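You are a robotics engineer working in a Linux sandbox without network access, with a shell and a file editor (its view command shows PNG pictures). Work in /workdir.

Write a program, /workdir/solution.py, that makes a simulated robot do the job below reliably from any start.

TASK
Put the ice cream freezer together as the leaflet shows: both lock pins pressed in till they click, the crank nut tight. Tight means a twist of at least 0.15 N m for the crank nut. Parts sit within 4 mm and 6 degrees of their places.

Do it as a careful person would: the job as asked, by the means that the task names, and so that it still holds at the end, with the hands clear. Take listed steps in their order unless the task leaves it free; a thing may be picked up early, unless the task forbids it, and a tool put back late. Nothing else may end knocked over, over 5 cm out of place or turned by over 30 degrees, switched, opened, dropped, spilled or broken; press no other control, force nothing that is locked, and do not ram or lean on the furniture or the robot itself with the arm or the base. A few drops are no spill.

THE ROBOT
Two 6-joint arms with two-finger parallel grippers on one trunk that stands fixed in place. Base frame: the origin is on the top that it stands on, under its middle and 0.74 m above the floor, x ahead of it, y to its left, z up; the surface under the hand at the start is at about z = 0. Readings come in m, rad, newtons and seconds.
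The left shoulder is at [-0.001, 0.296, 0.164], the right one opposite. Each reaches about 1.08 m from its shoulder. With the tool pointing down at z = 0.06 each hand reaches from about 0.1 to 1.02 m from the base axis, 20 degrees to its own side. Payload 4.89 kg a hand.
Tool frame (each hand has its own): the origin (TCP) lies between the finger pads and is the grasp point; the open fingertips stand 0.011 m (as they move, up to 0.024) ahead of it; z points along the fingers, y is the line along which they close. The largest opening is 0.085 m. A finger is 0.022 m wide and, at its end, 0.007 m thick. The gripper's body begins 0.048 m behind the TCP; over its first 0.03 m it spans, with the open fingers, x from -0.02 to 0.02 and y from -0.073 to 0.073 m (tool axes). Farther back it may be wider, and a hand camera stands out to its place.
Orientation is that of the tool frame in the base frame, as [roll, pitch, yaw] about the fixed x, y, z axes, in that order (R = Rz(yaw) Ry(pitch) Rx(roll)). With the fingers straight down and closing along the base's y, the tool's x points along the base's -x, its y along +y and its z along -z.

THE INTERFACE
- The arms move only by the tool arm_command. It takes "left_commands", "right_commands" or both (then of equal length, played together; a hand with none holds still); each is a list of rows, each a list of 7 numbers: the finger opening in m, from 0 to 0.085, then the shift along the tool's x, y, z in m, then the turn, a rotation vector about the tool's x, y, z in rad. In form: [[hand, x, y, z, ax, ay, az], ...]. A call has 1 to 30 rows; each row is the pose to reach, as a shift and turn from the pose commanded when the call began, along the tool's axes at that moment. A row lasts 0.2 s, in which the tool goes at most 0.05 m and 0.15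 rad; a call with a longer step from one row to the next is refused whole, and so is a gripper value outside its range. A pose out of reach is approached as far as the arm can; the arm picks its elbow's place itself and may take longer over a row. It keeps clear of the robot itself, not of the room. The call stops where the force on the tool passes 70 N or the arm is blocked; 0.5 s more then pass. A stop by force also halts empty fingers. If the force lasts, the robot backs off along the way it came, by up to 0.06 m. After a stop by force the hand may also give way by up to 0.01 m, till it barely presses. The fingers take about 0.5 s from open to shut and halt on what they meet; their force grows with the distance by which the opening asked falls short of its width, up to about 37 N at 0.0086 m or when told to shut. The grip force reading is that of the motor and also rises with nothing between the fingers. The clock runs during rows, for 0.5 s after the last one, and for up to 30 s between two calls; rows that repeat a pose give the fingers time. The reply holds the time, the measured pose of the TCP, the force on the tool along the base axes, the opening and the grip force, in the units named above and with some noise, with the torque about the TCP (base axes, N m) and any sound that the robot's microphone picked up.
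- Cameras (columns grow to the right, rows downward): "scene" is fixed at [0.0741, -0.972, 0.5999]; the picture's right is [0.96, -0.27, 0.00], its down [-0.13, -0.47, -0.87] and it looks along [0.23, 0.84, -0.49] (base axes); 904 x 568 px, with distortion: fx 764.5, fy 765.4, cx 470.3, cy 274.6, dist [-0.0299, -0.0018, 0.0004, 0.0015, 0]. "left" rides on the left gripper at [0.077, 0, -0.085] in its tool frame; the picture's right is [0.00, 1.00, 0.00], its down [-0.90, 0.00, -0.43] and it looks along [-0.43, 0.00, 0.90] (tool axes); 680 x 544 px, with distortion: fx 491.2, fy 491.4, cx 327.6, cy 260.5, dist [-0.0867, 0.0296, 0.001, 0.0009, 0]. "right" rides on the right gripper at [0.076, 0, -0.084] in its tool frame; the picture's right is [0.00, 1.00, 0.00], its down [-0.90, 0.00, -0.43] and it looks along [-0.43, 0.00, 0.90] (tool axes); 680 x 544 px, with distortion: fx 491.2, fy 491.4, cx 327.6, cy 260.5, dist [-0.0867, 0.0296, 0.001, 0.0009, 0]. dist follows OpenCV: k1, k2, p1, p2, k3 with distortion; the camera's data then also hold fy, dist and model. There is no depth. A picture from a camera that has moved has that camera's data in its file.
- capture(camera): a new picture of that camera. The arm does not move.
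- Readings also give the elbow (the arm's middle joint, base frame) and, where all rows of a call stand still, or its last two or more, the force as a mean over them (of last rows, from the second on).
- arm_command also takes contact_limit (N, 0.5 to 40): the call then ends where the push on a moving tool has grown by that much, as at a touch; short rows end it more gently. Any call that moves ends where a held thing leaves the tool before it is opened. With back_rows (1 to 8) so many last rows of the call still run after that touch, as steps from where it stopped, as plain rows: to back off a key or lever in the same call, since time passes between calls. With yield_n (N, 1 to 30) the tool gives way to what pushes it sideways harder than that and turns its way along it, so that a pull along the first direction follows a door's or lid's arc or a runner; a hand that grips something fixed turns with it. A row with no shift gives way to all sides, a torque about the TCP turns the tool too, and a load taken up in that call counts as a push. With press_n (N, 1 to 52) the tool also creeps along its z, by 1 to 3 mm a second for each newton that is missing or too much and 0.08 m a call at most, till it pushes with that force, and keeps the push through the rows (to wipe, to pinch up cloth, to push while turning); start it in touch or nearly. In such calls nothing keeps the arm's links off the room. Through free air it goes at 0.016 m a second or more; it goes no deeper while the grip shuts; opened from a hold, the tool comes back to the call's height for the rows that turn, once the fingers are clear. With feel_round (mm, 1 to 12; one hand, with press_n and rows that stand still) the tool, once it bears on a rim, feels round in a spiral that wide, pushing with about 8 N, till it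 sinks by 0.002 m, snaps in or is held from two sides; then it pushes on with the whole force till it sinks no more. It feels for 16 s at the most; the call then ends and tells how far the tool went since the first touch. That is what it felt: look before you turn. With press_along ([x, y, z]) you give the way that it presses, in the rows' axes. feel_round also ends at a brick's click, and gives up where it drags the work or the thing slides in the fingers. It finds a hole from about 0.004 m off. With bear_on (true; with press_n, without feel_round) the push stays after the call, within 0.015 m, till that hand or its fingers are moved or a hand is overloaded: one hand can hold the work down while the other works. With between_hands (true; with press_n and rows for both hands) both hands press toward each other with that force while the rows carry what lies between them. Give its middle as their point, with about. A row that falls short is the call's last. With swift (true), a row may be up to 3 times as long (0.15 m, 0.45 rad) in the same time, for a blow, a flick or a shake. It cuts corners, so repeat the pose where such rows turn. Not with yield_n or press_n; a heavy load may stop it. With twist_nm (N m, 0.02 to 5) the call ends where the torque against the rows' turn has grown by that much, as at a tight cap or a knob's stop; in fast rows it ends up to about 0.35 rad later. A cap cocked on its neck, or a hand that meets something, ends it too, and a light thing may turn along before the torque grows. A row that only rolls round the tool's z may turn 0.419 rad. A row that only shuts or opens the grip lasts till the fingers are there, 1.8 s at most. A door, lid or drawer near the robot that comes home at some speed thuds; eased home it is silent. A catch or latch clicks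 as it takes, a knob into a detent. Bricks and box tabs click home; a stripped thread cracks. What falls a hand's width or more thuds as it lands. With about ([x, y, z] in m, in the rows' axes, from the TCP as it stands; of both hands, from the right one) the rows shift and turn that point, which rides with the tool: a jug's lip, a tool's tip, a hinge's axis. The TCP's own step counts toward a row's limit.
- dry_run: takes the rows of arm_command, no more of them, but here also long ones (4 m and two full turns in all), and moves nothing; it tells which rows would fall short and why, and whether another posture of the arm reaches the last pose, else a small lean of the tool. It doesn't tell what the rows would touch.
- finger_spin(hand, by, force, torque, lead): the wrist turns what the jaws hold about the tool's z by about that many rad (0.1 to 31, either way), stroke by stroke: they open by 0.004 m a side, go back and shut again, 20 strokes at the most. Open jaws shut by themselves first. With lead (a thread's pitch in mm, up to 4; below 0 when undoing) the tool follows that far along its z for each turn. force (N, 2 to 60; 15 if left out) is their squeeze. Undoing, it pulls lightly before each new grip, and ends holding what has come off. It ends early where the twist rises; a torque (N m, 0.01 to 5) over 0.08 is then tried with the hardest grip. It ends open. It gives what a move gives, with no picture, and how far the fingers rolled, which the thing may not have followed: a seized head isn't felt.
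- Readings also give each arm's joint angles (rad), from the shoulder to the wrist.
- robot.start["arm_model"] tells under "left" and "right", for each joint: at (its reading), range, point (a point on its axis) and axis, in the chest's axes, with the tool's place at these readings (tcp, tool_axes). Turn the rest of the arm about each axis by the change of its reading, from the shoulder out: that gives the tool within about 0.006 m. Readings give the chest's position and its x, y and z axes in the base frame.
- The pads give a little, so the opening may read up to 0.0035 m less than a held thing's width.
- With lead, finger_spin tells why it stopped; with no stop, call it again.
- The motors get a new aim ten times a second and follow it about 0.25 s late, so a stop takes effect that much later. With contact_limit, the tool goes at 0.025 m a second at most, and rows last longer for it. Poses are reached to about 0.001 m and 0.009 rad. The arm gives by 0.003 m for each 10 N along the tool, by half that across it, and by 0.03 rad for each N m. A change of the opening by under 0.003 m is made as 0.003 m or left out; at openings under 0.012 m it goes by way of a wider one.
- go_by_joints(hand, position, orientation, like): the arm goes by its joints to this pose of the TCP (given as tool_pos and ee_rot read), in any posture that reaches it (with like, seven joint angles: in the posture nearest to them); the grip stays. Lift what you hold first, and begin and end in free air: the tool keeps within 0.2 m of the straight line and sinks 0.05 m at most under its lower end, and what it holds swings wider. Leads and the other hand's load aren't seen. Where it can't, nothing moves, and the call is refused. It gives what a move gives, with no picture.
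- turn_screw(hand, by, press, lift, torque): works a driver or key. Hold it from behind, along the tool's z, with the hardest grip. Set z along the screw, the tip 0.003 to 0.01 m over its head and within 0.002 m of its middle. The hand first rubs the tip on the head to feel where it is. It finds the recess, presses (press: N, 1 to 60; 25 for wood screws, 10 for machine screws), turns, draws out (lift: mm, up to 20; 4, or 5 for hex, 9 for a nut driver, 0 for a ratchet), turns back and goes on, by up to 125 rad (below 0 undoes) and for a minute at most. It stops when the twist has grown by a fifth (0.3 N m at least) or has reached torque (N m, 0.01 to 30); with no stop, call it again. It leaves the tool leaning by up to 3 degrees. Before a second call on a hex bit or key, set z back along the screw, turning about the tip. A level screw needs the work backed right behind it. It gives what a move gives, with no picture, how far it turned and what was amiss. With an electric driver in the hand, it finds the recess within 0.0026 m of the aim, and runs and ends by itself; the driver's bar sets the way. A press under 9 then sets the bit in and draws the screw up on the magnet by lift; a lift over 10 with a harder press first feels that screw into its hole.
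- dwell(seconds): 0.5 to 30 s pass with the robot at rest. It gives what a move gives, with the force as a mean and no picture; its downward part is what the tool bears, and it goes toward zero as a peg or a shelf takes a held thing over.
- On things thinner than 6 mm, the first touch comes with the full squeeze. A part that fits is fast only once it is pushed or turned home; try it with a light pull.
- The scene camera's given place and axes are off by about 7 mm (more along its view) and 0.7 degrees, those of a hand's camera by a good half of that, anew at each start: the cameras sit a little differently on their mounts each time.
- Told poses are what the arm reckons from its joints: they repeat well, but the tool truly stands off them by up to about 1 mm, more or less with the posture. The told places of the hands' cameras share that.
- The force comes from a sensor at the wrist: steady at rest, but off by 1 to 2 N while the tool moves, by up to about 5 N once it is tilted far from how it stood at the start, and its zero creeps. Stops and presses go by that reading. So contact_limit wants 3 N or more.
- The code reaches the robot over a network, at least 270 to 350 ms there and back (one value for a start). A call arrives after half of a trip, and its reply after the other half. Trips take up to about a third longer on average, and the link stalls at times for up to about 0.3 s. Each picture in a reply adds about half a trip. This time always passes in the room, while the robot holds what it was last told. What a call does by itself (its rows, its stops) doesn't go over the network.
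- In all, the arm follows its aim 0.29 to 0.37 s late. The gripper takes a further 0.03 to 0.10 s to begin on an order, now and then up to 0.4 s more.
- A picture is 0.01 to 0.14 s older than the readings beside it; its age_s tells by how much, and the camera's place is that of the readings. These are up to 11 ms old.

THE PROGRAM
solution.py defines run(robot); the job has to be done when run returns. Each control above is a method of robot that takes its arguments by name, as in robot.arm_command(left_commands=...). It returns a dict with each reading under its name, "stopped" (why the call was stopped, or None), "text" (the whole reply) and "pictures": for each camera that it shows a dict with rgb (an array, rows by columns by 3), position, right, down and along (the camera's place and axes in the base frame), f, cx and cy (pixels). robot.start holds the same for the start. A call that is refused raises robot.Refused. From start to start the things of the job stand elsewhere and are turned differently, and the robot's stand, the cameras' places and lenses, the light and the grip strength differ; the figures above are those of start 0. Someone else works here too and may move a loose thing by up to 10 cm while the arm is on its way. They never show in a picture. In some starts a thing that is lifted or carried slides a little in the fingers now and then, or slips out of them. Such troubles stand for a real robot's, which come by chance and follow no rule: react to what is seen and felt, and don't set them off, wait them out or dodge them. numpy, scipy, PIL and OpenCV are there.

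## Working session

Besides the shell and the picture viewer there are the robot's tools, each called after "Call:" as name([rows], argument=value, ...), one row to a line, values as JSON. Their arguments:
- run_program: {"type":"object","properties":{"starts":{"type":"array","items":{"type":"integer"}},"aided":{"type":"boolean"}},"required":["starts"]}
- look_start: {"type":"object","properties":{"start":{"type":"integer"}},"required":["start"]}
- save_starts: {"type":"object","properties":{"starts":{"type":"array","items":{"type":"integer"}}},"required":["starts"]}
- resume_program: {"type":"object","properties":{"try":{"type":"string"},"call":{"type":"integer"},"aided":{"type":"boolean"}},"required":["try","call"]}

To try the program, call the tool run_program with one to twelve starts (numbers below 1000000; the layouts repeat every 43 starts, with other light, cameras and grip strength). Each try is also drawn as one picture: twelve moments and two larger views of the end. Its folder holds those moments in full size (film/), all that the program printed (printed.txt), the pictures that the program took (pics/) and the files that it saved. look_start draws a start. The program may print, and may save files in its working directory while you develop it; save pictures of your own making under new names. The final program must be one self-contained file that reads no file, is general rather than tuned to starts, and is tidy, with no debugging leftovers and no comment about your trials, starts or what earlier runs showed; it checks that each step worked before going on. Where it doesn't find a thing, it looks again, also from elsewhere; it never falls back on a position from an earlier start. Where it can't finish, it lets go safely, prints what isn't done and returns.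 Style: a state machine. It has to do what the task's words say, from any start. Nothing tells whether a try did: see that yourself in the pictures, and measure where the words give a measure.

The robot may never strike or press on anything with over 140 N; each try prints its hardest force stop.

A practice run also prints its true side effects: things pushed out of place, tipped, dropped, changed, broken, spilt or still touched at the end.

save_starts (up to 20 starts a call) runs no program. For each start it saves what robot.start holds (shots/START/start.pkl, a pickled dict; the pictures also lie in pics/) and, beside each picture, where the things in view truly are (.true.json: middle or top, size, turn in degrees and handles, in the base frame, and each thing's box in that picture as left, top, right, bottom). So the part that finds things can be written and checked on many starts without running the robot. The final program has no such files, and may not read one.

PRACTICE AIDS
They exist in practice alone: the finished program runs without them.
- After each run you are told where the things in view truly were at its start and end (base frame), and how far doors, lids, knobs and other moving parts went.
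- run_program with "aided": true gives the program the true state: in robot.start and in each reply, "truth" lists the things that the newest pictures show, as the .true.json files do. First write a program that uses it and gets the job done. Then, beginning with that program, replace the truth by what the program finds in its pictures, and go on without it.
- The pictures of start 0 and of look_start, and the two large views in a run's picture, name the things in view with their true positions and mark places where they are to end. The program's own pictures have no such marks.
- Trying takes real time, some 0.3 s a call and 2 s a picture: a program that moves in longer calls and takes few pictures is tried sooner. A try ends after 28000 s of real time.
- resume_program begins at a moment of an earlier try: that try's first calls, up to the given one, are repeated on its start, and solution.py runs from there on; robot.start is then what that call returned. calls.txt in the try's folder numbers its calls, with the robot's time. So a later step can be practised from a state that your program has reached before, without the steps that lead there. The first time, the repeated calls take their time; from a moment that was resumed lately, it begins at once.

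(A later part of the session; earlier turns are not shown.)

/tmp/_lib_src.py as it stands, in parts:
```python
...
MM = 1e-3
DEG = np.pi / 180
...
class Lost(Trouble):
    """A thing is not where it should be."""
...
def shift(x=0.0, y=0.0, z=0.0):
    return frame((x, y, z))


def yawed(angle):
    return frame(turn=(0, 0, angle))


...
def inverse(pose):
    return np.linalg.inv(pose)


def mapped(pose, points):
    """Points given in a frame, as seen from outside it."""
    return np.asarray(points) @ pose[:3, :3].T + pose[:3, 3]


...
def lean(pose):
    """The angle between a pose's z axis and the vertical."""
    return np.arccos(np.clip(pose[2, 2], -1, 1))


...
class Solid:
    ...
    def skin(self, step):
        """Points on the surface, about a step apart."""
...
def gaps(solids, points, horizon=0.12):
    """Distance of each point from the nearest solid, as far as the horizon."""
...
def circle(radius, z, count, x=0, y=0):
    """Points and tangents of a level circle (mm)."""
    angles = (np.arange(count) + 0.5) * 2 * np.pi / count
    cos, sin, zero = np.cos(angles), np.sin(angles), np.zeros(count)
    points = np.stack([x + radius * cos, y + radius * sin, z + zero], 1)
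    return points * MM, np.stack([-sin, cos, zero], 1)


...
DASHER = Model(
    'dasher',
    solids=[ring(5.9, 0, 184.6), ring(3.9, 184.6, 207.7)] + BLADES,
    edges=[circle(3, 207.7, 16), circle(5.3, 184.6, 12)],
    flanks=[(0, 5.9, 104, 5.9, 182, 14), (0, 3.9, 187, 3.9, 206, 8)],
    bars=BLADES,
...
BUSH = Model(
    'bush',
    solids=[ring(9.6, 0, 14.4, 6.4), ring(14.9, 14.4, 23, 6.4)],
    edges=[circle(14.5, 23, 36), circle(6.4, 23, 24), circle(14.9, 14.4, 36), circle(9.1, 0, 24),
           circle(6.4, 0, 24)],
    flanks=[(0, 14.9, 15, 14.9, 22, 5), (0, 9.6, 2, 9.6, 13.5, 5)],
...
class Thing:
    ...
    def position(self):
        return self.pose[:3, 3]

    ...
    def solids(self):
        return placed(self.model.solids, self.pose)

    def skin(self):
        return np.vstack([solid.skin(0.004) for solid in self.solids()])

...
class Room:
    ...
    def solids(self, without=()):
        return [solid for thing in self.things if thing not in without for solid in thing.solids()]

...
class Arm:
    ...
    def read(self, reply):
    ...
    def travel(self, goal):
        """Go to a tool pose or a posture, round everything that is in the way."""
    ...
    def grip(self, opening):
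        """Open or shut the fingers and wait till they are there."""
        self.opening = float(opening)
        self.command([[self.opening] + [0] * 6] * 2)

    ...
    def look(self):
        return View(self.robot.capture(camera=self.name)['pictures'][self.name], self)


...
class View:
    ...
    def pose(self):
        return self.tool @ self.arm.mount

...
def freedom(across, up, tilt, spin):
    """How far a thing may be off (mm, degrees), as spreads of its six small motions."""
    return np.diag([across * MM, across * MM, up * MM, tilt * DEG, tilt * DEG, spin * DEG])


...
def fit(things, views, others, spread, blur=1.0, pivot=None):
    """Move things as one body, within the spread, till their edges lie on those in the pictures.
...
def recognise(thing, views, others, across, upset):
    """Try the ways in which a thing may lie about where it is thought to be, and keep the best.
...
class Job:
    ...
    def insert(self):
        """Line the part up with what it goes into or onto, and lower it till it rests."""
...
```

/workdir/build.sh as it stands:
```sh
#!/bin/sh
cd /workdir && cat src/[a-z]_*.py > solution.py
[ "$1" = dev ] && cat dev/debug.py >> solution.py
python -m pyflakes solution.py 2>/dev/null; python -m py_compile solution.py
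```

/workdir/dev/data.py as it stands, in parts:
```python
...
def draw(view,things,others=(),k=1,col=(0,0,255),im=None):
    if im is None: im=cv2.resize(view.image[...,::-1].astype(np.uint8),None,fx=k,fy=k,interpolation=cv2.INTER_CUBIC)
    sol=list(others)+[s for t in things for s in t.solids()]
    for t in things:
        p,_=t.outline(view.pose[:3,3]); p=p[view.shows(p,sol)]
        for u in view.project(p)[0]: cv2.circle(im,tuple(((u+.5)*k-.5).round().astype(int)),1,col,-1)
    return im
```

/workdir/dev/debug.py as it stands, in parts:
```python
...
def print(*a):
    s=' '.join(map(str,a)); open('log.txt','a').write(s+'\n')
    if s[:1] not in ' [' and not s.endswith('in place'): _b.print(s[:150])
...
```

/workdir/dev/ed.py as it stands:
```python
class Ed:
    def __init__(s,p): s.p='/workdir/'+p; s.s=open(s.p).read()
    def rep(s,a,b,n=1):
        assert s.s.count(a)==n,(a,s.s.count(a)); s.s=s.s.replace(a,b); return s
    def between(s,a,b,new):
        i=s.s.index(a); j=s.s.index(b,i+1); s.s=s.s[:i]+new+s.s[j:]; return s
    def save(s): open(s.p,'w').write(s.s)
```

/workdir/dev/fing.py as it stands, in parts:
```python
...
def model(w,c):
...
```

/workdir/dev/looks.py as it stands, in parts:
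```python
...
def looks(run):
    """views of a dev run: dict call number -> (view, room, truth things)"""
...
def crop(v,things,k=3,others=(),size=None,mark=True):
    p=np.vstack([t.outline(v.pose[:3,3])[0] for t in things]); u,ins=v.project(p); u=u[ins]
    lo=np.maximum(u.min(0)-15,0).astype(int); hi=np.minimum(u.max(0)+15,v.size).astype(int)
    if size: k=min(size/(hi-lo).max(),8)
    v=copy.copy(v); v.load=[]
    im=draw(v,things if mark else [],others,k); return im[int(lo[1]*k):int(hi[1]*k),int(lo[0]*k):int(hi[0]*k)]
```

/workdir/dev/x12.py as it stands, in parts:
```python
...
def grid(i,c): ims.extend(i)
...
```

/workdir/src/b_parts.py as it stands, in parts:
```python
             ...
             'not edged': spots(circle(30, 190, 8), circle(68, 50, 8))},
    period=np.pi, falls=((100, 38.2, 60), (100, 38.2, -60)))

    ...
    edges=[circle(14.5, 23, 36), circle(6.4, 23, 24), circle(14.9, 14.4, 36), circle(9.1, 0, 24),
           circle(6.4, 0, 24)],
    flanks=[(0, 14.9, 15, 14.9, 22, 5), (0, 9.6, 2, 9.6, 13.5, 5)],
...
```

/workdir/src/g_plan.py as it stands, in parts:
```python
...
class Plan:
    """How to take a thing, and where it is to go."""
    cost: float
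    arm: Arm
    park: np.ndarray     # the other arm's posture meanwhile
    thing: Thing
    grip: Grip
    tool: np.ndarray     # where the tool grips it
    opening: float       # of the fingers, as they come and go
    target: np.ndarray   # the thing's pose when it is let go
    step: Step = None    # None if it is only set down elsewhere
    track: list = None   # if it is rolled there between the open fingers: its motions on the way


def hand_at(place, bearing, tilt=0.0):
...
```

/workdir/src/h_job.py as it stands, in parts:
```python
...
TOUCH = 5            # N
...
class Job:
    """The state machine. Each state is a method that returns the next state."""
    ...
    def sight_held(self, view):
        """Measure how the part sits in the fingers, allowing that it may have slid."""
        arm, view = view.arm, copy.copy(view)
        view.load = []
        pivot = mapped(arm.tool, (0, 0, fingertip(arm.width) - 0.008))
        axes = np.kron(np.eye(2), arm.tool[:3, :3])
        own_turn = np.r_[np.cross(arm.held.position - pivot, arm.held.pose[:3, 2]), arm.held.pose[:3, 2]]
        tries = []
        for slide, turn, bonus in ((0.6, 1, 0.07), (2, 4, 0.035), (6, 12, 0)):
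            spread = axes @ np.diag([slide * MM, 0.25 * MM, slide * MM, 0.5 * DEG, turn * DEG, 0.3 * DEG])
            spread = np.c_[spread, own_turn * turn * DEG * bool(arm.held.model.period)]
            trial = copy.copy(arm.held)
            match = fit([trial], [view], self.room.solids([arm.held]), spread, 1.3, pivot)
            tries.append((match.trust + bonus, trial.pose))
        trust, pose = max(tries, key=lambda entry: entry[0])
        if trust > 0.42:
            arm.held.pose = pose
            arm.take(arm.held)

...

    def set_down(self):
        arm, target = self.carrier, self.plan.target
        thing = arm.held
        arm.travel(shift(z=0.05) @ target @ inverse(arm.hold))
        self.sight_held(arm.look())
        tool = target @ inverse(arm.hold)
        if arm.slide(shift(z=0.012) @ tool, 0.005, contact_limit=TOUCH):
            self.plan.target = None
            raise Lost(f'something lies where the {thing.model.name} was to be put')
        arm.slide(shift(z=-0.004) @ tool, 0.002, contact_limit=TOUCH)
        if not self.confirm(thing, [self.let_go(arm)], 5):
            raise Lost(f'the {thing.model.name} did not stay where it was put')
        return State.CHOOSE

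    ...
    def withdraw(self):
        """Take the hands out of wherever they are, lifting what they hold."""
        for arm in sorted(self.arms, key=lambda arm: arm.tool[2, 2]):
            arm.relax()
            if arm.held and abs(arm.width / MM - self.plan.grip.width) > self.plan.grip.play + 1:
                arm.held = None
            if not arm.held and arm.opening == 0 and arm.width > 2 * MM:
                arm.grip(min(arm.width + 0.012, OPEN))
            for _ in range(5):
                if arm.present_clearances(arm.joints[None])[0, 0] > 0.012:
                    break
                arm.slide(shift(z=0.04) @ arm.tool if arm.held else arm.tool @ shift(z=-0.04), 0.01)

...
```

View /workdir/dev/v.png

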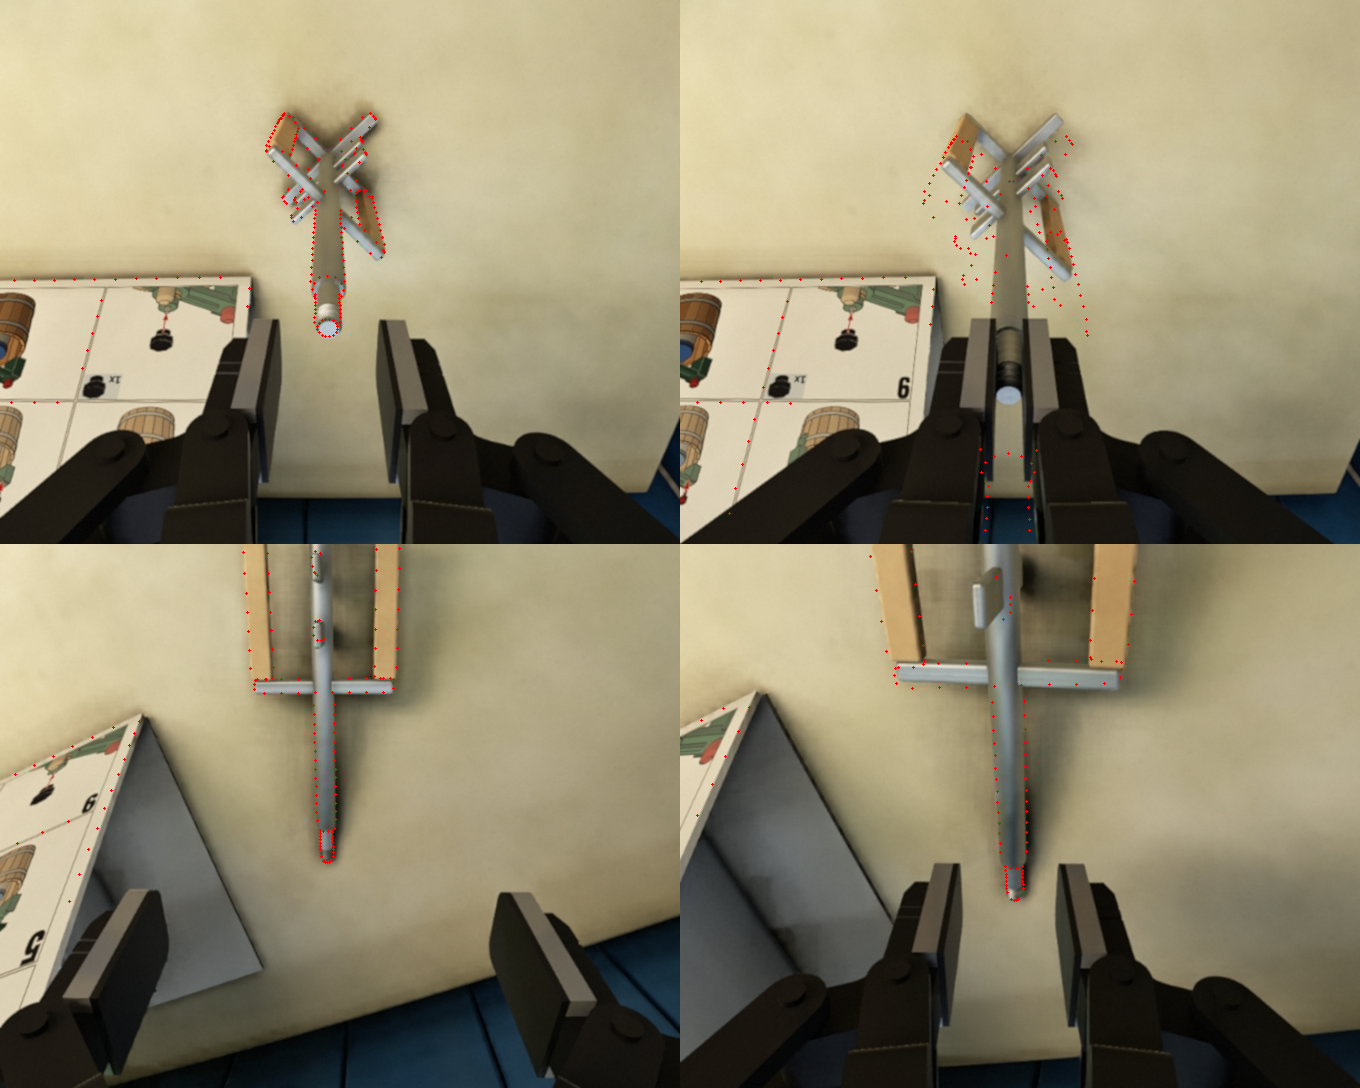

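```bash
cd /workdir && export OMP_NUM_THREADS=1 && cat > dev/x34.py <<'E'
import sys; sys.path.insert(0,'/workdir/dev')
from looks import *
V=looks('041_start22'); ims=[]
for n in (333,337,447,451):
    v=V[n]; th=[t for t in v.room.things if t.model is DASHER][0]
    print(n,th.rest,th.position.round(4))
    res=[]
    for d in range(-90,90,10):
        t=Thing(DASHER,th.pose@yawed(d*DEG)); mid=mapped(t.pose,(0,0,.1))
        m=fit([t],[v],v.room.solids([th]),freedom(4,4,3,4),1.2,mid)
        roll=np.degrees(np.arctan2(t.pose[2,1],-t.pose[2,0]))
        res.append((m.trust,roll,lean(t.pose)/DEG,t.position[2]*1e3,t.skin()[:,2].min()*1e3,t))
    res.sort(key=lambda r:-r[0])
    for r in res[:3]: print('   ',np.round(r[:5],2))
    ims.append(draw(v,[res[0][5]]))
grid(ims,2)
E
python3 dev/x34.py
```

```text
333 (100, 38.2, -60) [0.5  0.4  0.04]
    [  0.58 -90.05 100.71  40.2   -2.22]
    [  0.58 -89.58 100.65  40.19  -2.02]
    [   0.54 -101.41  100.87   40.63   -2.29]
337 (100, 38.2, 60) [0.5  0.4  0.04]
    [  0.53  89.89 100.61  40.52  -1.56]
    [  0.53  89.76 100.64  40.71  -1.49]
    [  0.51  85.08 100.14  36.73  -5.29]
447 (100, 38.2, -60) [0.5  0.39 0.04]
    [  0.56 -90.05 100.44  40.97  -0.93]
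    [   0.52 -100.75  100.53   40.61   -1.19]
    [   0.52 -101.55  100.85   41.79   -1.04]
451 (100, 38.2, 60) [0.5  0.4  0.04]
    [  0.53  89.92 100.57  40.31  -1.62]
    [  0.53  90.06 100.58  40.39  -1.58]
    [  0.51  85.07 100.34  37.29  -4.74]
```

View /workdir/dev/v.png

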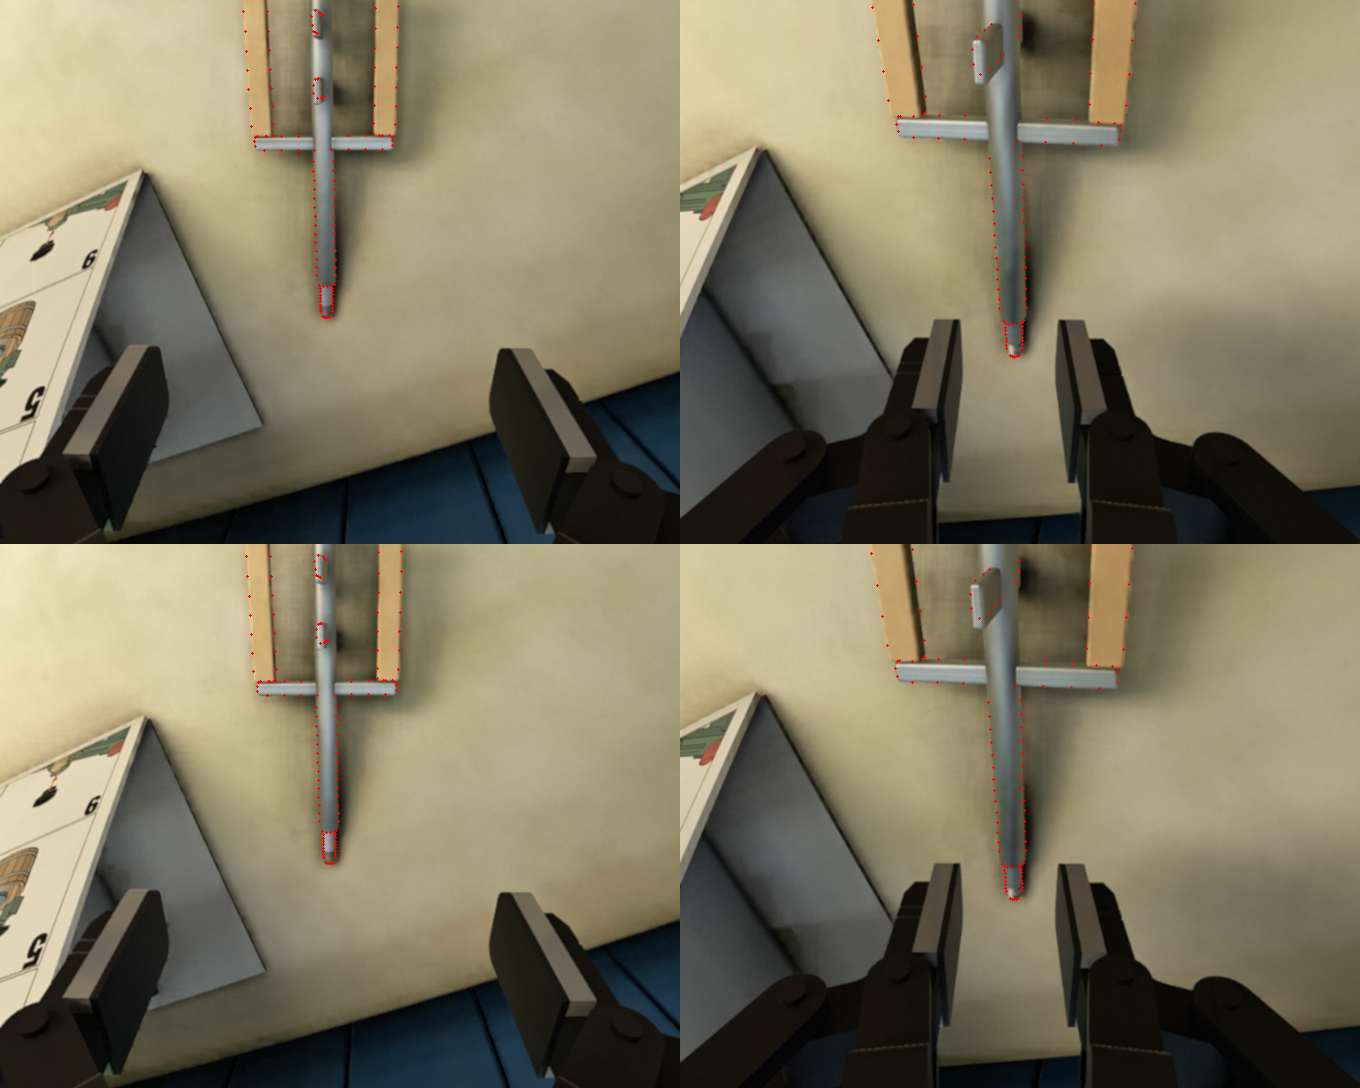

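```bash
cd /workdir && export OMP_NUM_THREADS=1 && cat > /tmp/e.py <<'E'
import sys; sys.path.insert(0,'/workdir/dev')
from ed import Ed
Ed('src/b_parts.py').rep("falls=((100, 38.2, 60), (100, 38.2, -60)))","falls=((100, 38.2, 60), (100, 38.2, -60), (100, 41, 90), (100, 41, 0)))").save()
e=Ed('src/h_job.py')
e.rep('''        own_turn = np.r_[np.cross(arm.held.position - pivot, arm.held.pose[:3, 2]), arm.held.pose[:3, 2]]
        tries = []
        for slide, turn, bonus in ((0.6, 1, 0.07), (2, 4, 0.035), (6, 12, 0)):
            spread = axes @ np.diag([slide * MM, 0.25 * MM, slide * MM, 0.5 * DEG, turn * DEG, 0.3 * DEG])
            spread = np.c_[spread, own_turn * turn * DEG * bool(arm.held.model.period)]
            trial = copy.copy(arm.held)
            match = fit([trial], [view], self.room.solids([arm.held]), spread, 1.3, pivot)
            tries.append((match.trust + bonus, trial.pose))
''','''        own_turn = np.r_[np.cross(arm.held.position - pivot, arm.held.pose[:3, 2]), arm.held.pose[:3, 2]]
        guesses = [(0, 0.6, 1, 0.07), (0, 2, 4, 0.035), (0, 6, 12, 0)]
        guesses += [(sunk, 3, 4, -0.04) for sunk in range(12, 70, 7)]
        tries = []
        for sunk, slide, turn, bonus in guesses:
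            trial = Thing(arm.held.model, shift(z=-sunk * MM) @ arm.held.pose)
            if not sunk or gaps(trial.solids(), pivot[None])[0] < 0.01:
                spread = axes @ np.diag([slide * MM, 0.25 * MM, slide * MM, 0.5 * DEG, turn * DEG, 0.3 * DEG])
                spread = np.c_[spread, own_turn * turn * DEG * bool(trial.model.period)]
                match = fit([trial], [view], self.room.solids([arm.held]), spread, 1.3, pivot)
                tries.append((match.trust + bonus, trial.pose))
''')
e.save()
E
python3 /tmp/e.py; ./build.sh dev; cat > dev/x35.py <<'E'
# sight_held on all logged views with something held
import sys; sys.path.insert(0,'/workdir/dev')
from looks import *
import data,re
G=Job.sight_held.__globals__
for run in sys.argv[1:]:
  for d in sorted(glob.glob(f'/workdir/runs/{run}*')):
    r=os.path.basename(d)
    if not os.path.exists(d+'/looks.pkl') or not os.path.exists(d+'/log.txt'): continue
    ns={int(m) for m in re.findall(r'#(\d+) sight_held',open(d+'/log.txt').read())}
    try: V=looks(r)
    except Exception as e: print(r,e); continue
    for n in sorted(ns):
        if n not in V or not V[n].arm.held: continue
        v=V[n]; j=Job.__new__(Job); j.room=v.room; rec=[]; old=G['fit']
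        def f(*a,**k):
            m=old(*a,**k); rec.append(m.trust); return m
        G['fit']=f; before=v.arm.held.pose.copy(); j.sight_held(v); G['fit']=old
        near=max(np.array(rec[:3])+(.07,.035,0)); far=max(rec[3:],default=0)-.04
        if far>near-.08 or near<.5: print(r,n,v.arm.held.model.name,f'near {near:.2f} far {far:.2f}','moved',((v.arm.held.pose-before)[:3,3]*1e3).round(1))
E
cat dev/data.py | head -20; time python3 dev/x35.py 041 040
```

```text
import sys,time,glob; sys.path.insert(0,'/workdir/dev')
from fake import *
from grid import grid
from truth import truth
np.set_printoptions(precision=2,suppress=True,linewidth=160)
NAMES={'freezer tub':TUB,'cream can':CAN,'dasher':DASHER,'can lid':LID,'freezer bridge':BRIDGE,'bearing bush':BUSH,'lock pin':PIN,'freezer crank':CRANK,'crank nut':NUT,'leaflet':LEAFLET,'pin holder':HOLDER}
MID={TUB:93.5,CAN:64,DASHER:104,LID:15,BRIDGE:9,BUSH:11.5,PIN:-2.5,CRANK:26,NUT:12,LEAFLET:133,HOLDER:15}
def true_thing(t):
    m=NAMES[t['name']]; yaw=t['yaw']*DEG; tilt=t['tilt']*DEG
    if m is PIN and tilt>1: yaw+=np.pi
    if m is BUSH and 1<tilt<2: yaw+=np.pi
    P=shift(*t['centre'])@yawed(yaw)@pitched(tilt)@shift(-.0373*(m is CRANK),0,-MID[m]*MM)
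    if t['tilt']==0: P[2,3]=t['foot_top_z'][0]
    return Thing(m,P)
def uniq(ts):
    out=[]
    for t in ts:
        if t['name'] in NAMES and not any(o['name']==t['name'] and np.linalg.norm(np.subtract(o['centre'],t['centre']))<.004 for o in out): out.append(t)
    return out
SETS={int(f.split('start')[1].split('/')[0]):f for f in sorted(glob.glob('/workdir/runs/*/survey.pkl')) if '/023_' not in f}
041_start22 80 dasher near 0.34 far 0.58 moved [ -3.9  -0.8 -49.9]
041_start22 86 dasher near 0.44 far 0.66 moved [ -2.7   2.5 -50.4]
041_start22 96 dasher near 0.41 far 0.66 moved [ -3.8   1.2 -48.7]
041_start22 107 dasher near 0.42 far 0.66 moved [ -1.3  -0.2 -49.2]
041_start22 142 dasher near 0.31 far 0.64 moved [ -2.9  -1.9 -49.5]
041_start22 145 dasher near 0.30 far 0.57 moved [  4.3  -1.1 -53.5]
041_start22 172 dasher near 0.29 far 0.39 moved [0. 0. 0.]
041_start22 175 dasher near 0.31 far 0.58 moved [ 27.5   4.6 -53.3]
041_start22 202 dasher near 0.39 far 0.65 moved [ 26.8   4.3 -44.1]
041_start22 205 dasher near 0.35 far 0.57 moved [ 25.7   3.6 -43.8]
041_start22 232 dasher near 0.34 far 0.64 moved [ 22.3   3.1 -43.9]
041_start22 235 dasher near 0.34 far 0.57 moved [ 22.5   2.9 -44.4]
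041_start22 262 dasher near 0.35 far 0.64 moved [ 19.5   2.  -44.7]
041_start22 265 dasher near 0.33 far 0.57 moved [ 18.7   1.9 -47.7]
041_start43 324 lock pin near 0.58 far 0.50 moved [ 0.1 -0.  -1.2]
real	0m31.206s
user	0m28.850s
sys	0m1.664s
```

```bash
cd /workdir && export OMP_NUM_THREADS=1 && cat > /tmp/e.py <<'E'
import sys; sys.path.insert(0,'/workdir/dev')
from ed import Ed
Ed('src/g_plan.py').rep('''    track: list = None   # if it is rolled there between the open fingers: its motions on the way
''','''    track: list = None   # if it is rolled there between the open fingers: its motions on the way
    balked: bool = False  # whether it has met something before on its way down to the table
''').save()
e=Ed('src/h_job.py')
e.rep('''    def set_down(self):
        arm, target = self.carrier, self.plan.target
        thing = arm.held
        arm.travel(shift(z=0.05) @ target @ inverse(arm.hold))
        self.sight_held(arm.look())
        tool = target @ inverse(arm.hold)
        if arm.slide(shift(z=0.012) @ tool, 0.005, contact_limit=TOUCH):
            self.plan.target = None
            raise Lost(f'something lies where the {thing.model.name} was to be put')
        arm.slide(shift(z=-0.004) @ tool, 0.002, contact_limit=TOUCH)
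''','''    def set_down(self):
        """Put the part on the table. If it touches too early a second time, it hangs lower than it seemed to."""
        arm, plan = self.carrier, self.plan
        thing = arm.held
        arm.travel(shift(z=0.05) @ plan.target @ inverse(arm.hold))
        self.sight_held(arm.look())
        tool = plan.target @ inverse(arm.hold)
        if not arm.slide(shift(z=0.012) @ tool, 0.005, contact_limit=TOUCH):
            arm.slide(shift(z=-0.004) @ tool, 0.002, contact_limit=TOUCH)
        elif not plan.balked:
            plan.target, plan.balked = None, True
            raise Lost(f'something lies where the {thing.model.name} was to be put')
''')
e.rep('''            if arm.held and abs(arm.width / MM - self.plan.grip.width) > self.plan.grip.play + 1:
                arm.held = None
            if not arm.held and arm.opening == 0 and arm.width > 2 * MM:
''','''            if arm.width < 1.5 * MM:
                arm.held = None
            elif not arm.held and arm.opening == 0:
''')
e.save()
E
python3 /tmp/e.py; ./build.sh dev; grep -n -B6 -A10 "not where it was" runs/041_start4/log.txt | cut -c1-170; grep -n -B6 -A8 "fall short" runs/041_start2/log.txt | cut -c1-470
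```

```text
93-   #319 r {'press_n': 28} z231.6 F[-4.3, -0.9, 28.4] Tz0.01 w0.0 snap 
94-lock pin: in place
95-[press #309-322 t535 cpu0] 
96-[choose #322-322 t535 cpu11] bush l* 60>-30 c7.0 at [ 0.569 -0.206  0.022]
97-   #329 confirm bush:(0.6,0.6,-1.9) t180.0/180 0.44/108
98-[pick #322-329 t562 cpu1] 
99:PICK: the bush is not where it was
100-[recover #329-329 t562 cpu0] 
101-[survey #329-357 t616 cpu9] 
102-[choose #357-357 t616 cpu12] bush l* 60>-30 c7.0 at [ 0.569 -0.206  0.022]
103-   #362 confirm bush:(-0.6,0.6,0.1) t180.0/180 0.54/84
104-   #366 confirm bush:(-0.0,-0.1,-0.9) t180.0/180 0.51/110
105-[pick #357-377 t671 cpu2] 
106-   #378 sight_held bush:(-0.4,0.4,0.4) t179.6/180 0.60/117 0.60/116 0.60/118 d[0.3 0.  0.2] r[0.1 0.4 0.1]
107-[carry #377-378 t671 cpu0] bush l* 60>-31 c7.0 at [ 0.568 -0.208  0.098]
108-   #383 sight_held bush:(-0.7,0.0,-0.2) t90.2/90 0.66/116 0.62/120 0.62/119 d[ 0.  -0.  -0.2] r[0.  0.2 0. ]
109-   #387 l {'contact_limit': 5} z26.0 F[0.6, 1.3, 3.1] Tz-0.13 w0.03  row 11 (left hand): touch; the comma
114-   #428 l {'press_n': 28} z232.0 F[-3.2, -0.8, 28.2] Tz0.02 w0.0 snap 
115-lock pin: in place
116-[press #418-431 t766 cpu0] 
117-[choose #431-431 t766 cpu1] lock pin r 60>-30 c3.3 at [ 0.213 -0.374  0.011]
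118-   #436 confirm  pin:(-0.3,-0.2,0.1) t90.0/90 0.61/120
119-   #440 confirm  pin:(-0.9,0.4,-0.7) t90.0/90 0.56/104
120:   #450 dry right hand would fall short: row 9 (row 9: the arm would meet the robot's body; short by 0.006 m and 0.0 rad; no clear posture reaches the last pose from here; it does with the tool turned by [-0.07, 0.105, 0.227] rad about the base axes)
121-[pick #431-450 t794 cpu2] 
122:PICK: the right arm would fall short
123-[recover #450-452 t797 cpu0] 
124-[survey #452-477 t843 cpu9] 
125-   #478 sight_held  pin:(-0.8,-0.2,1.1) t27.7/27 0.62/108 0.63/110 0.63/108 d[ 0.  -0.1  1.2] r[ 0.1 -2.   0. ]
126-[carry #477-478 t843 cpu0] lock pin r 60>-28 c3.3 at [ 0.364 -0.402  0.437]
127-   #481 sight_freezer tub:(-0.8,0.9,-0.7) t0.0/0 y-0.8 idge:(-0.4,0.1,-0.3) t0.2/0 y-0.4 0.70/333 0.70/119
128-   #484 sight_held  pin:(-0.8,-0.9,0.5) t2.2/3 0.58/105 0.60/104 0.57/106 d[-0.   0.   1.9] r[-0.1 -2.3  0. ]
129-   #484 sight_freezer tub:(-0.6,0.8,-0.4) t0.0/0 y-0.7 idge:(-0.3,0.1,0.1) t0.2/0 y-0.4 0.69/569 0.72/215
130-   #496 check_seat  pin:(-0.8,-0.1,1.1) t0.3/2 z201.6 0.60/92
```

```bash
cd /workdir && export OMP_NUM_THREADS=1 && cat > dev/x36.py <<'E'
import sys; sys.path.insert(0,'/workdir/dev')
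from looks import *
run=sys.argv[1]; name=sys.argv[2]; V=looks(run); ims=[]
for n in map(int,sys.argv[3:]):
    v=V[n]; th=[t for t in v.room.things if t.model.name==name]
    ims+= [cv2.resize(crop(v,th,size=400,mark=m),(400,400)) for m in (False,True)]
grid(ims,4)
E
python3 dev/x36.py 041_start4 bush 329 362 366
```

```text
Traceback (most recent call last):
  File "/workdir/dev/x36.py", line 6, in <module>
    ims+= [cv2.resize(crop(v,th,size=400,mark=m),(400,400)) for m in (False,True)]
                      ~~~~^^^^^^^^^^^^^^^^^^^^^^
  File "/workdir/dev/looks.py", line 20, in crop
    lo=np.maximum(u.min(0)-15,0).astype(int); hi=np.minimum(u.max(0)+15,v.size).astype(int)
                  ~~~~~^^^
ValueError: zero-size array to reduction operation minimum which has no identity
```

View /workdir/dev/v.png

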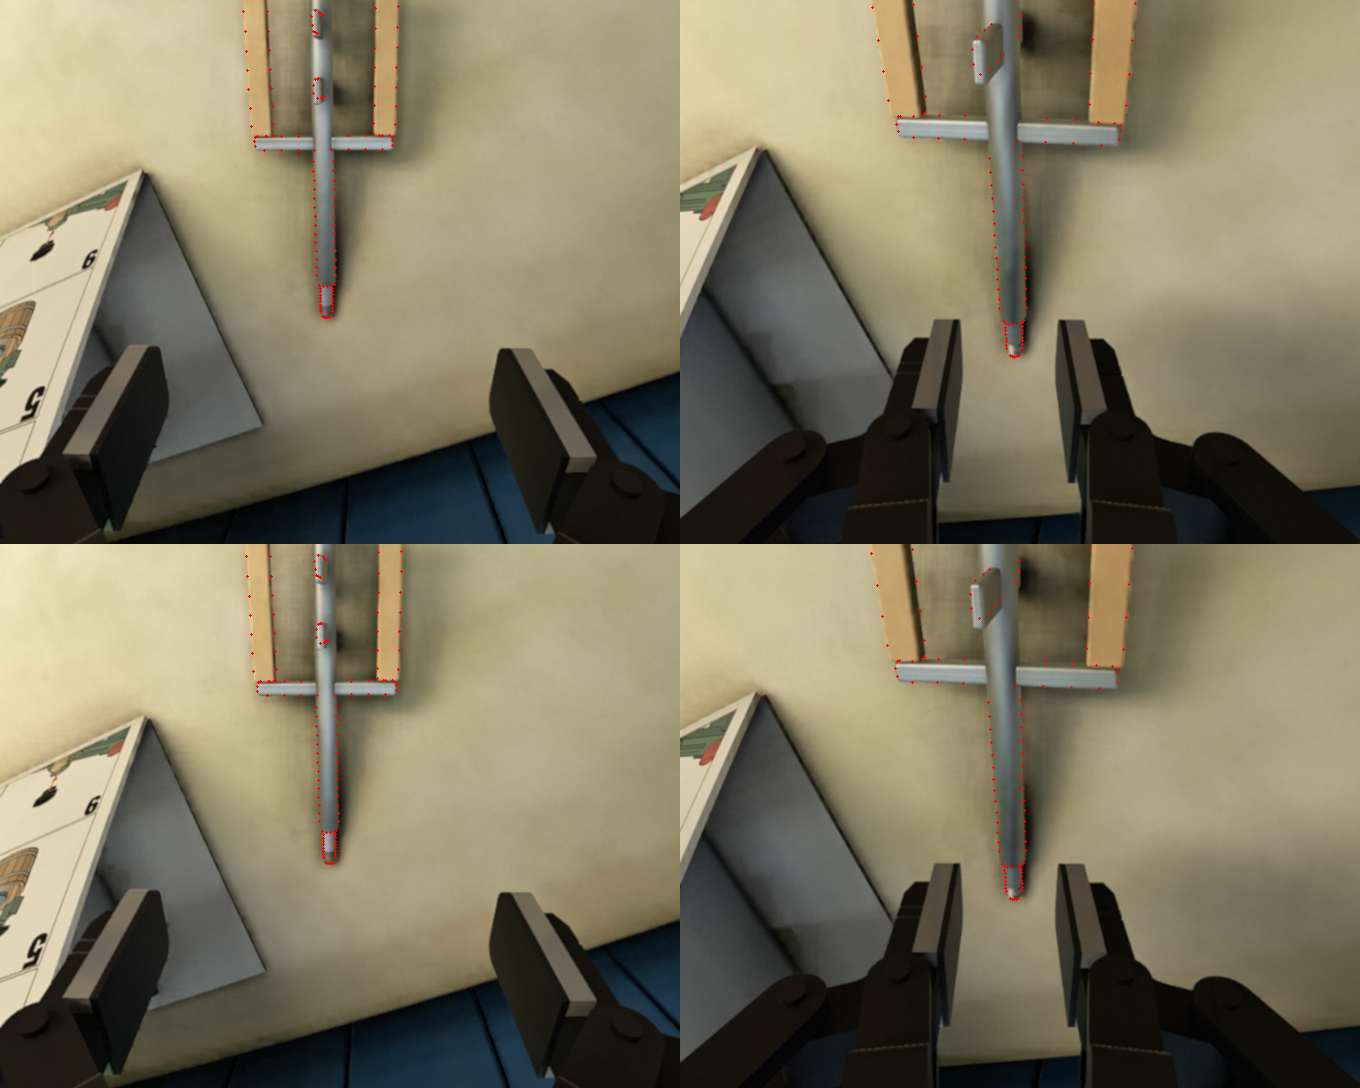

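```bash
cd /workdir && export OMP_NUM_THREADS=1 && ls runs/041_start4*/ -d; sed -i 's/glob.glob(f.\/workdir\/runs\/{run}\*.)\[0\]/min(glob.glob(f"\/workdir\/runs\/{run}*"),key=len)/' dev/looks.py; grep -n "min(glob" dev/looks.py | cut -c1-120; python3 dev/x36.py 041_start4 bush 329 362 366
```

```text
runs/041_start4/
runs/041_start43/
6:    d=min(glob.glob(f"/workdir/runs/{run}*"),key=len); st,L=pickle.load(open(d+'/looks.pkl','rb')); rb=Rb(); rb.start=
```

View /workdir/dev/v.png

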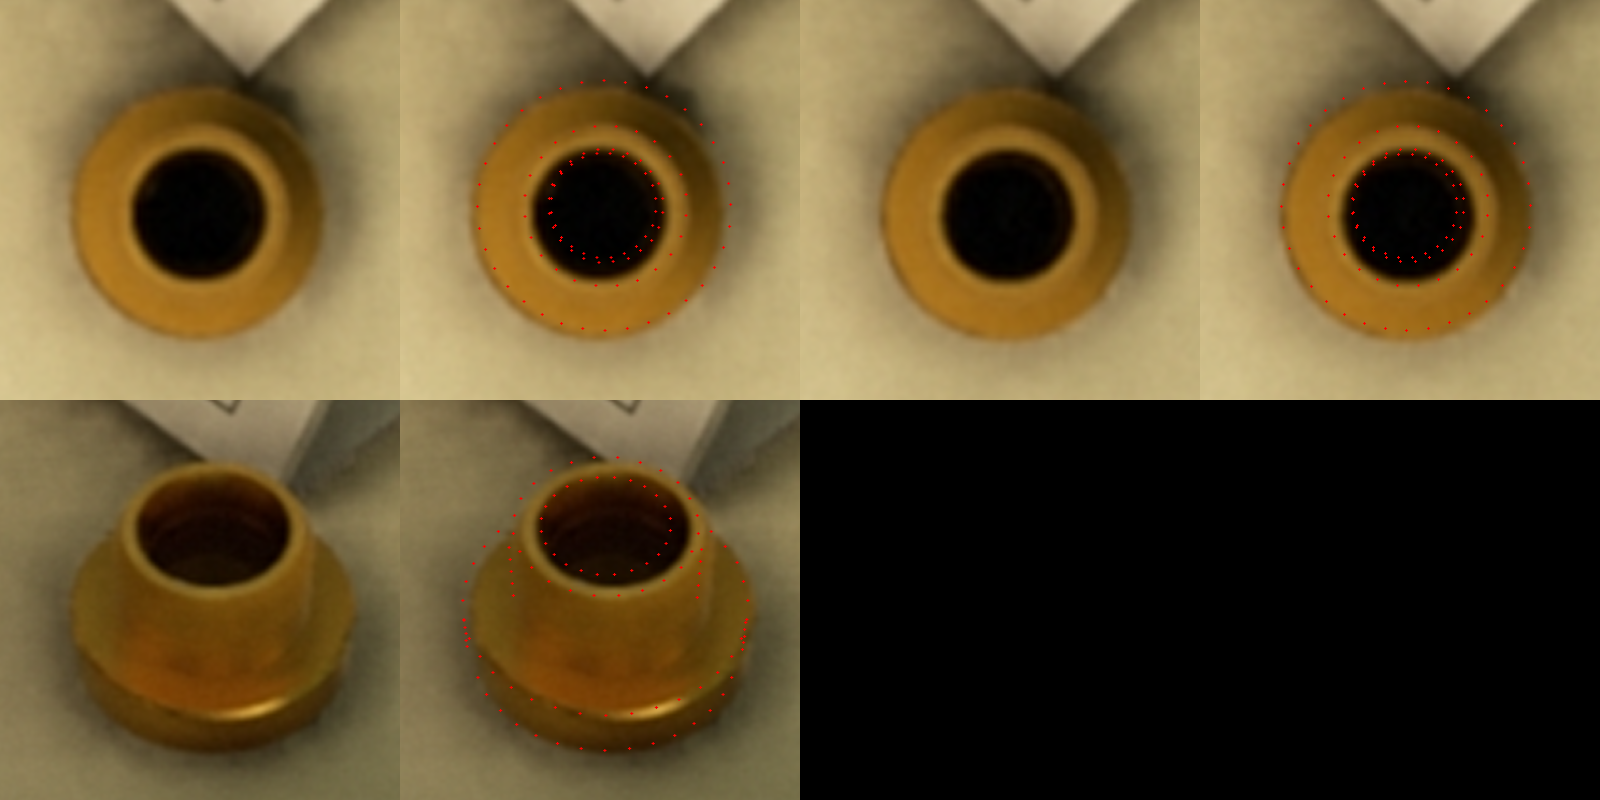

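```bash
cd /workdir && export OMP_NUM_THREADS=1 && cat > dev/x37.py <<'E'
import sys; sys.path.insert(0,'/workdir/dev')
from looks import *
import re
sets=[]
for d in sorted(glob.glob('/workdir/runs/04[01]*')):
    r=os.path.basename(d)
    if not os.path.exists(d+'/log.txt'): continue
    L=re.findall(r'#(\d+) confirm bush:\S+ t([\d.]+)',open(d+'/log.txt').read())
    if not L: continue
    V=looks(r)
    for n,t in L:
        v=V[int(n)]; th=[t for t in v.room.things if t.model is BUSH][0]
        trial=copy.copy(th); m=recognise(trial,[v],v.room.solids([th]),4,False)
        if m.trust>.35: sets.append((r,n,v,th,trial))
print([(r,n,round(lean(t.pose)/DEG)) for r,n,v,th,t in sets])
base=list(BUSH.edges)
def score(edges):
    BUSH.edges=edges; out=[]
    for r,n,v,th,t in sets:
        t=copy.copy(t); out.append(fit([t],[v],v.room.solids([th]),freedom(1,1,.01,.01 if not t.lying else 3),1.2).trust)
    return np.array(out)
up=np.array([lean(t.pose)<.5 for *_,t in sets]); dn=np.array([lean(t.pose)>2.5 for *_,t in sets]); ly=~up&~dn
f=lambda s:' '.join(f'{s[m].mean():.3f}/{s[m].min():.2f}' for m in(up,dn,ly))
print('base',f(score(base)))
for r in (7,7.3,7.6,7.9): print('in',r,f(score(base[:4]+[circle(r,0,24)])))
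for r in (8.8,9.1,9.4,9.6): print('out',r,f(score(base[:3]+[circle(r,0,24),circle(7.6,0,24)])))
for r in (6.2,6.8,7.2,7.6): print('top',r,f(score([base[0],circle(r,23,24),base[2],base[3],circle(7.6,0,24)])))
E
python3 dev/x37.py
```

```text
[('041_start2', '512', 0), ('041_start2', '516', 0), ('041_start24', '153', 0), ('041_start24', '157', 0), ('041_start24', '176', 0), ('041_start24', '364', 0), ('041_start24', '368', 0), ('041_start25', '352', 0), ('041_start25', '356', 0), ('041_start4', '329', 180), ('041_start4', '362', 180), ('041_start4', '366', 180), ('041_start4', '391', 90), ('041_start4', '398', 90), ('041_start4', '402', 90), ('041_start43', '149', 0), ('041_start43', '153', 0), ('041_start43', '177', 0), ('041_start43', '394', 0), ('041_start43', '398', 0)]
base 0.734/0.65 0.448/0.42 0.677/0.62
in 7 0.724/0.66 0.523/0.50 0.681/0.62
in 7.3 0.723/0.66 0.560/0.52 0.689/0.64
in 7.6 0.723/0.66 0.563/0.52 0.702/0.68
in 7.9 0.723/0.66 0.532/0.49 0.699/0.67
out 8.8 0.723/0.65 0.551/0.51 0.701/0.68
out 9.1 0.723/0.66 0.563/0.52 0.702/0.68
out 9.4 0.723/0.66 0.567/0.54 0.686/0.65
out 9.6 0.722/0.65 0.566/0.55 0.676/0.64
top 6.2 0.727/0.65 0.561/0.52 0.699/0.68
top 6.8 0.649/0.58 0.617/0.61 0.689/0.68
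top 7.2 0.562/0.49 0.617/0.61 0.663/0.63
top 7.6 0.513/0.46 0.617/0.61 0.648/0.58
```

```bash
cd /workdir && export OMP_NUM_THREADS=1 OPENBLAS_NUM_THREADS=1 && sed -i 's/               circle(6.4, 0, 24)\],/               circle(7.5, 0, 24)],/; s/           circle(6.4, 0, 24)\],/           circle(7.5, 0, 24)],/' src/b_parts.py && grep -n "7.5, 0, 24" src/b_parts.py && ./build.sh dev && cp solution.py /tmp/sol_snapshot.py && (python3 dev/sim.py $(seq 0 2 32) > /tmp/sim_a.txt 2>&1 & python3 dev/sim.py $(seq 1 2 31) > /tmp/sim_b.txt 2>&1; wait); cat /tmp/sim_a.txt /tmp/sim_b.txt | cut -c1-200
```

```text
171:           circle(7.5, 0, 24)],
0 ok 27s ush r*0>0 1.3 | pin l*-15>-15 3.5 | 3
2 ok 22s 3
4 ok 62s pin r*0>0 3.2 | ush l*60>-30 6.8 | 3
6 ok 41s ush r*30>30 2.2 | pin r*0>0 3.4 | nut r*-30>-30 2.6 | 3
8 ok 31s ush r*0>0 1.0 | pin r*45>45 3.4 | - | 3
10 ok 23s 3
12 ok 22s 3
14 ok 22s 3
16 ok 36s pin r30>-60 3.8 | <pick: the left arm finds no clear way> | nut r*30>30 2.4 | 3
18 ok 41s - | pin r*0>0 3.0 | pin r*60>60 5.1 | nut r*15>15 1.9 | 3
20 ok 39s pin r*15>15 2.6 | ush r*E0>0 6.4 | nut r*30>30 2.3 | 3
22 ok 20s 3
24 ok 29s ush r*0>0 0.9 | pin r*0>0 4.5 | 3
26 ok 33s pin r*0>0 2.9 | pin r*-30>-30 3.8 | 3
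28 ok 27s ush r*0>0 1.0 | pin r*0>0 2.9 | 3
30 ok 41s pin r*0>0 3.2 | 3
32 ok 21s 3
1 ok 39s pin r*-15>-15 3.5 | pin r*15>15 5.4 | 3
3 ok 25s pin r*0>0 2.3 | ank r60>60 3.9 | 3
5 ok 24s pin r60>-30 5.2 | 3
7 ok 17s - | 3
9 ok 42s pin r*-15>-15 3.0 | pin r*30>30 5.3 | nut r*-30>-30 2.7 | 3
11 ok 20s pin r*45>45 4.8 | - | 52
13 ok 32s pin l*0>0 3.4 | nut r*15>15 1.7 | -57
15 ok 39s pin r*0>0 2.3 | pin r*-15>-15 2.7 | 3
17 ok 55s ush r*60>-30 6.0 | 3
19 ok 39s pin r*-30>-30 3.5 | ush r*-15>54 3.0 | 3
21 ok 30s pin r*60>60 4.8 | nut r*15>15 1.7 | 3
23 ok 32s pin r*E0>0 6.5 | 3
25 ok 21s 3
27 ok 25s pin r*0>0 2.4 | 3
29 ok 37s pin r*0>0 3.3 | pin r*-15>-15 5.5 | 3
31 ok 37s pin r*0>0 2.4 | ush r*60>-30 5.9 | 3
```

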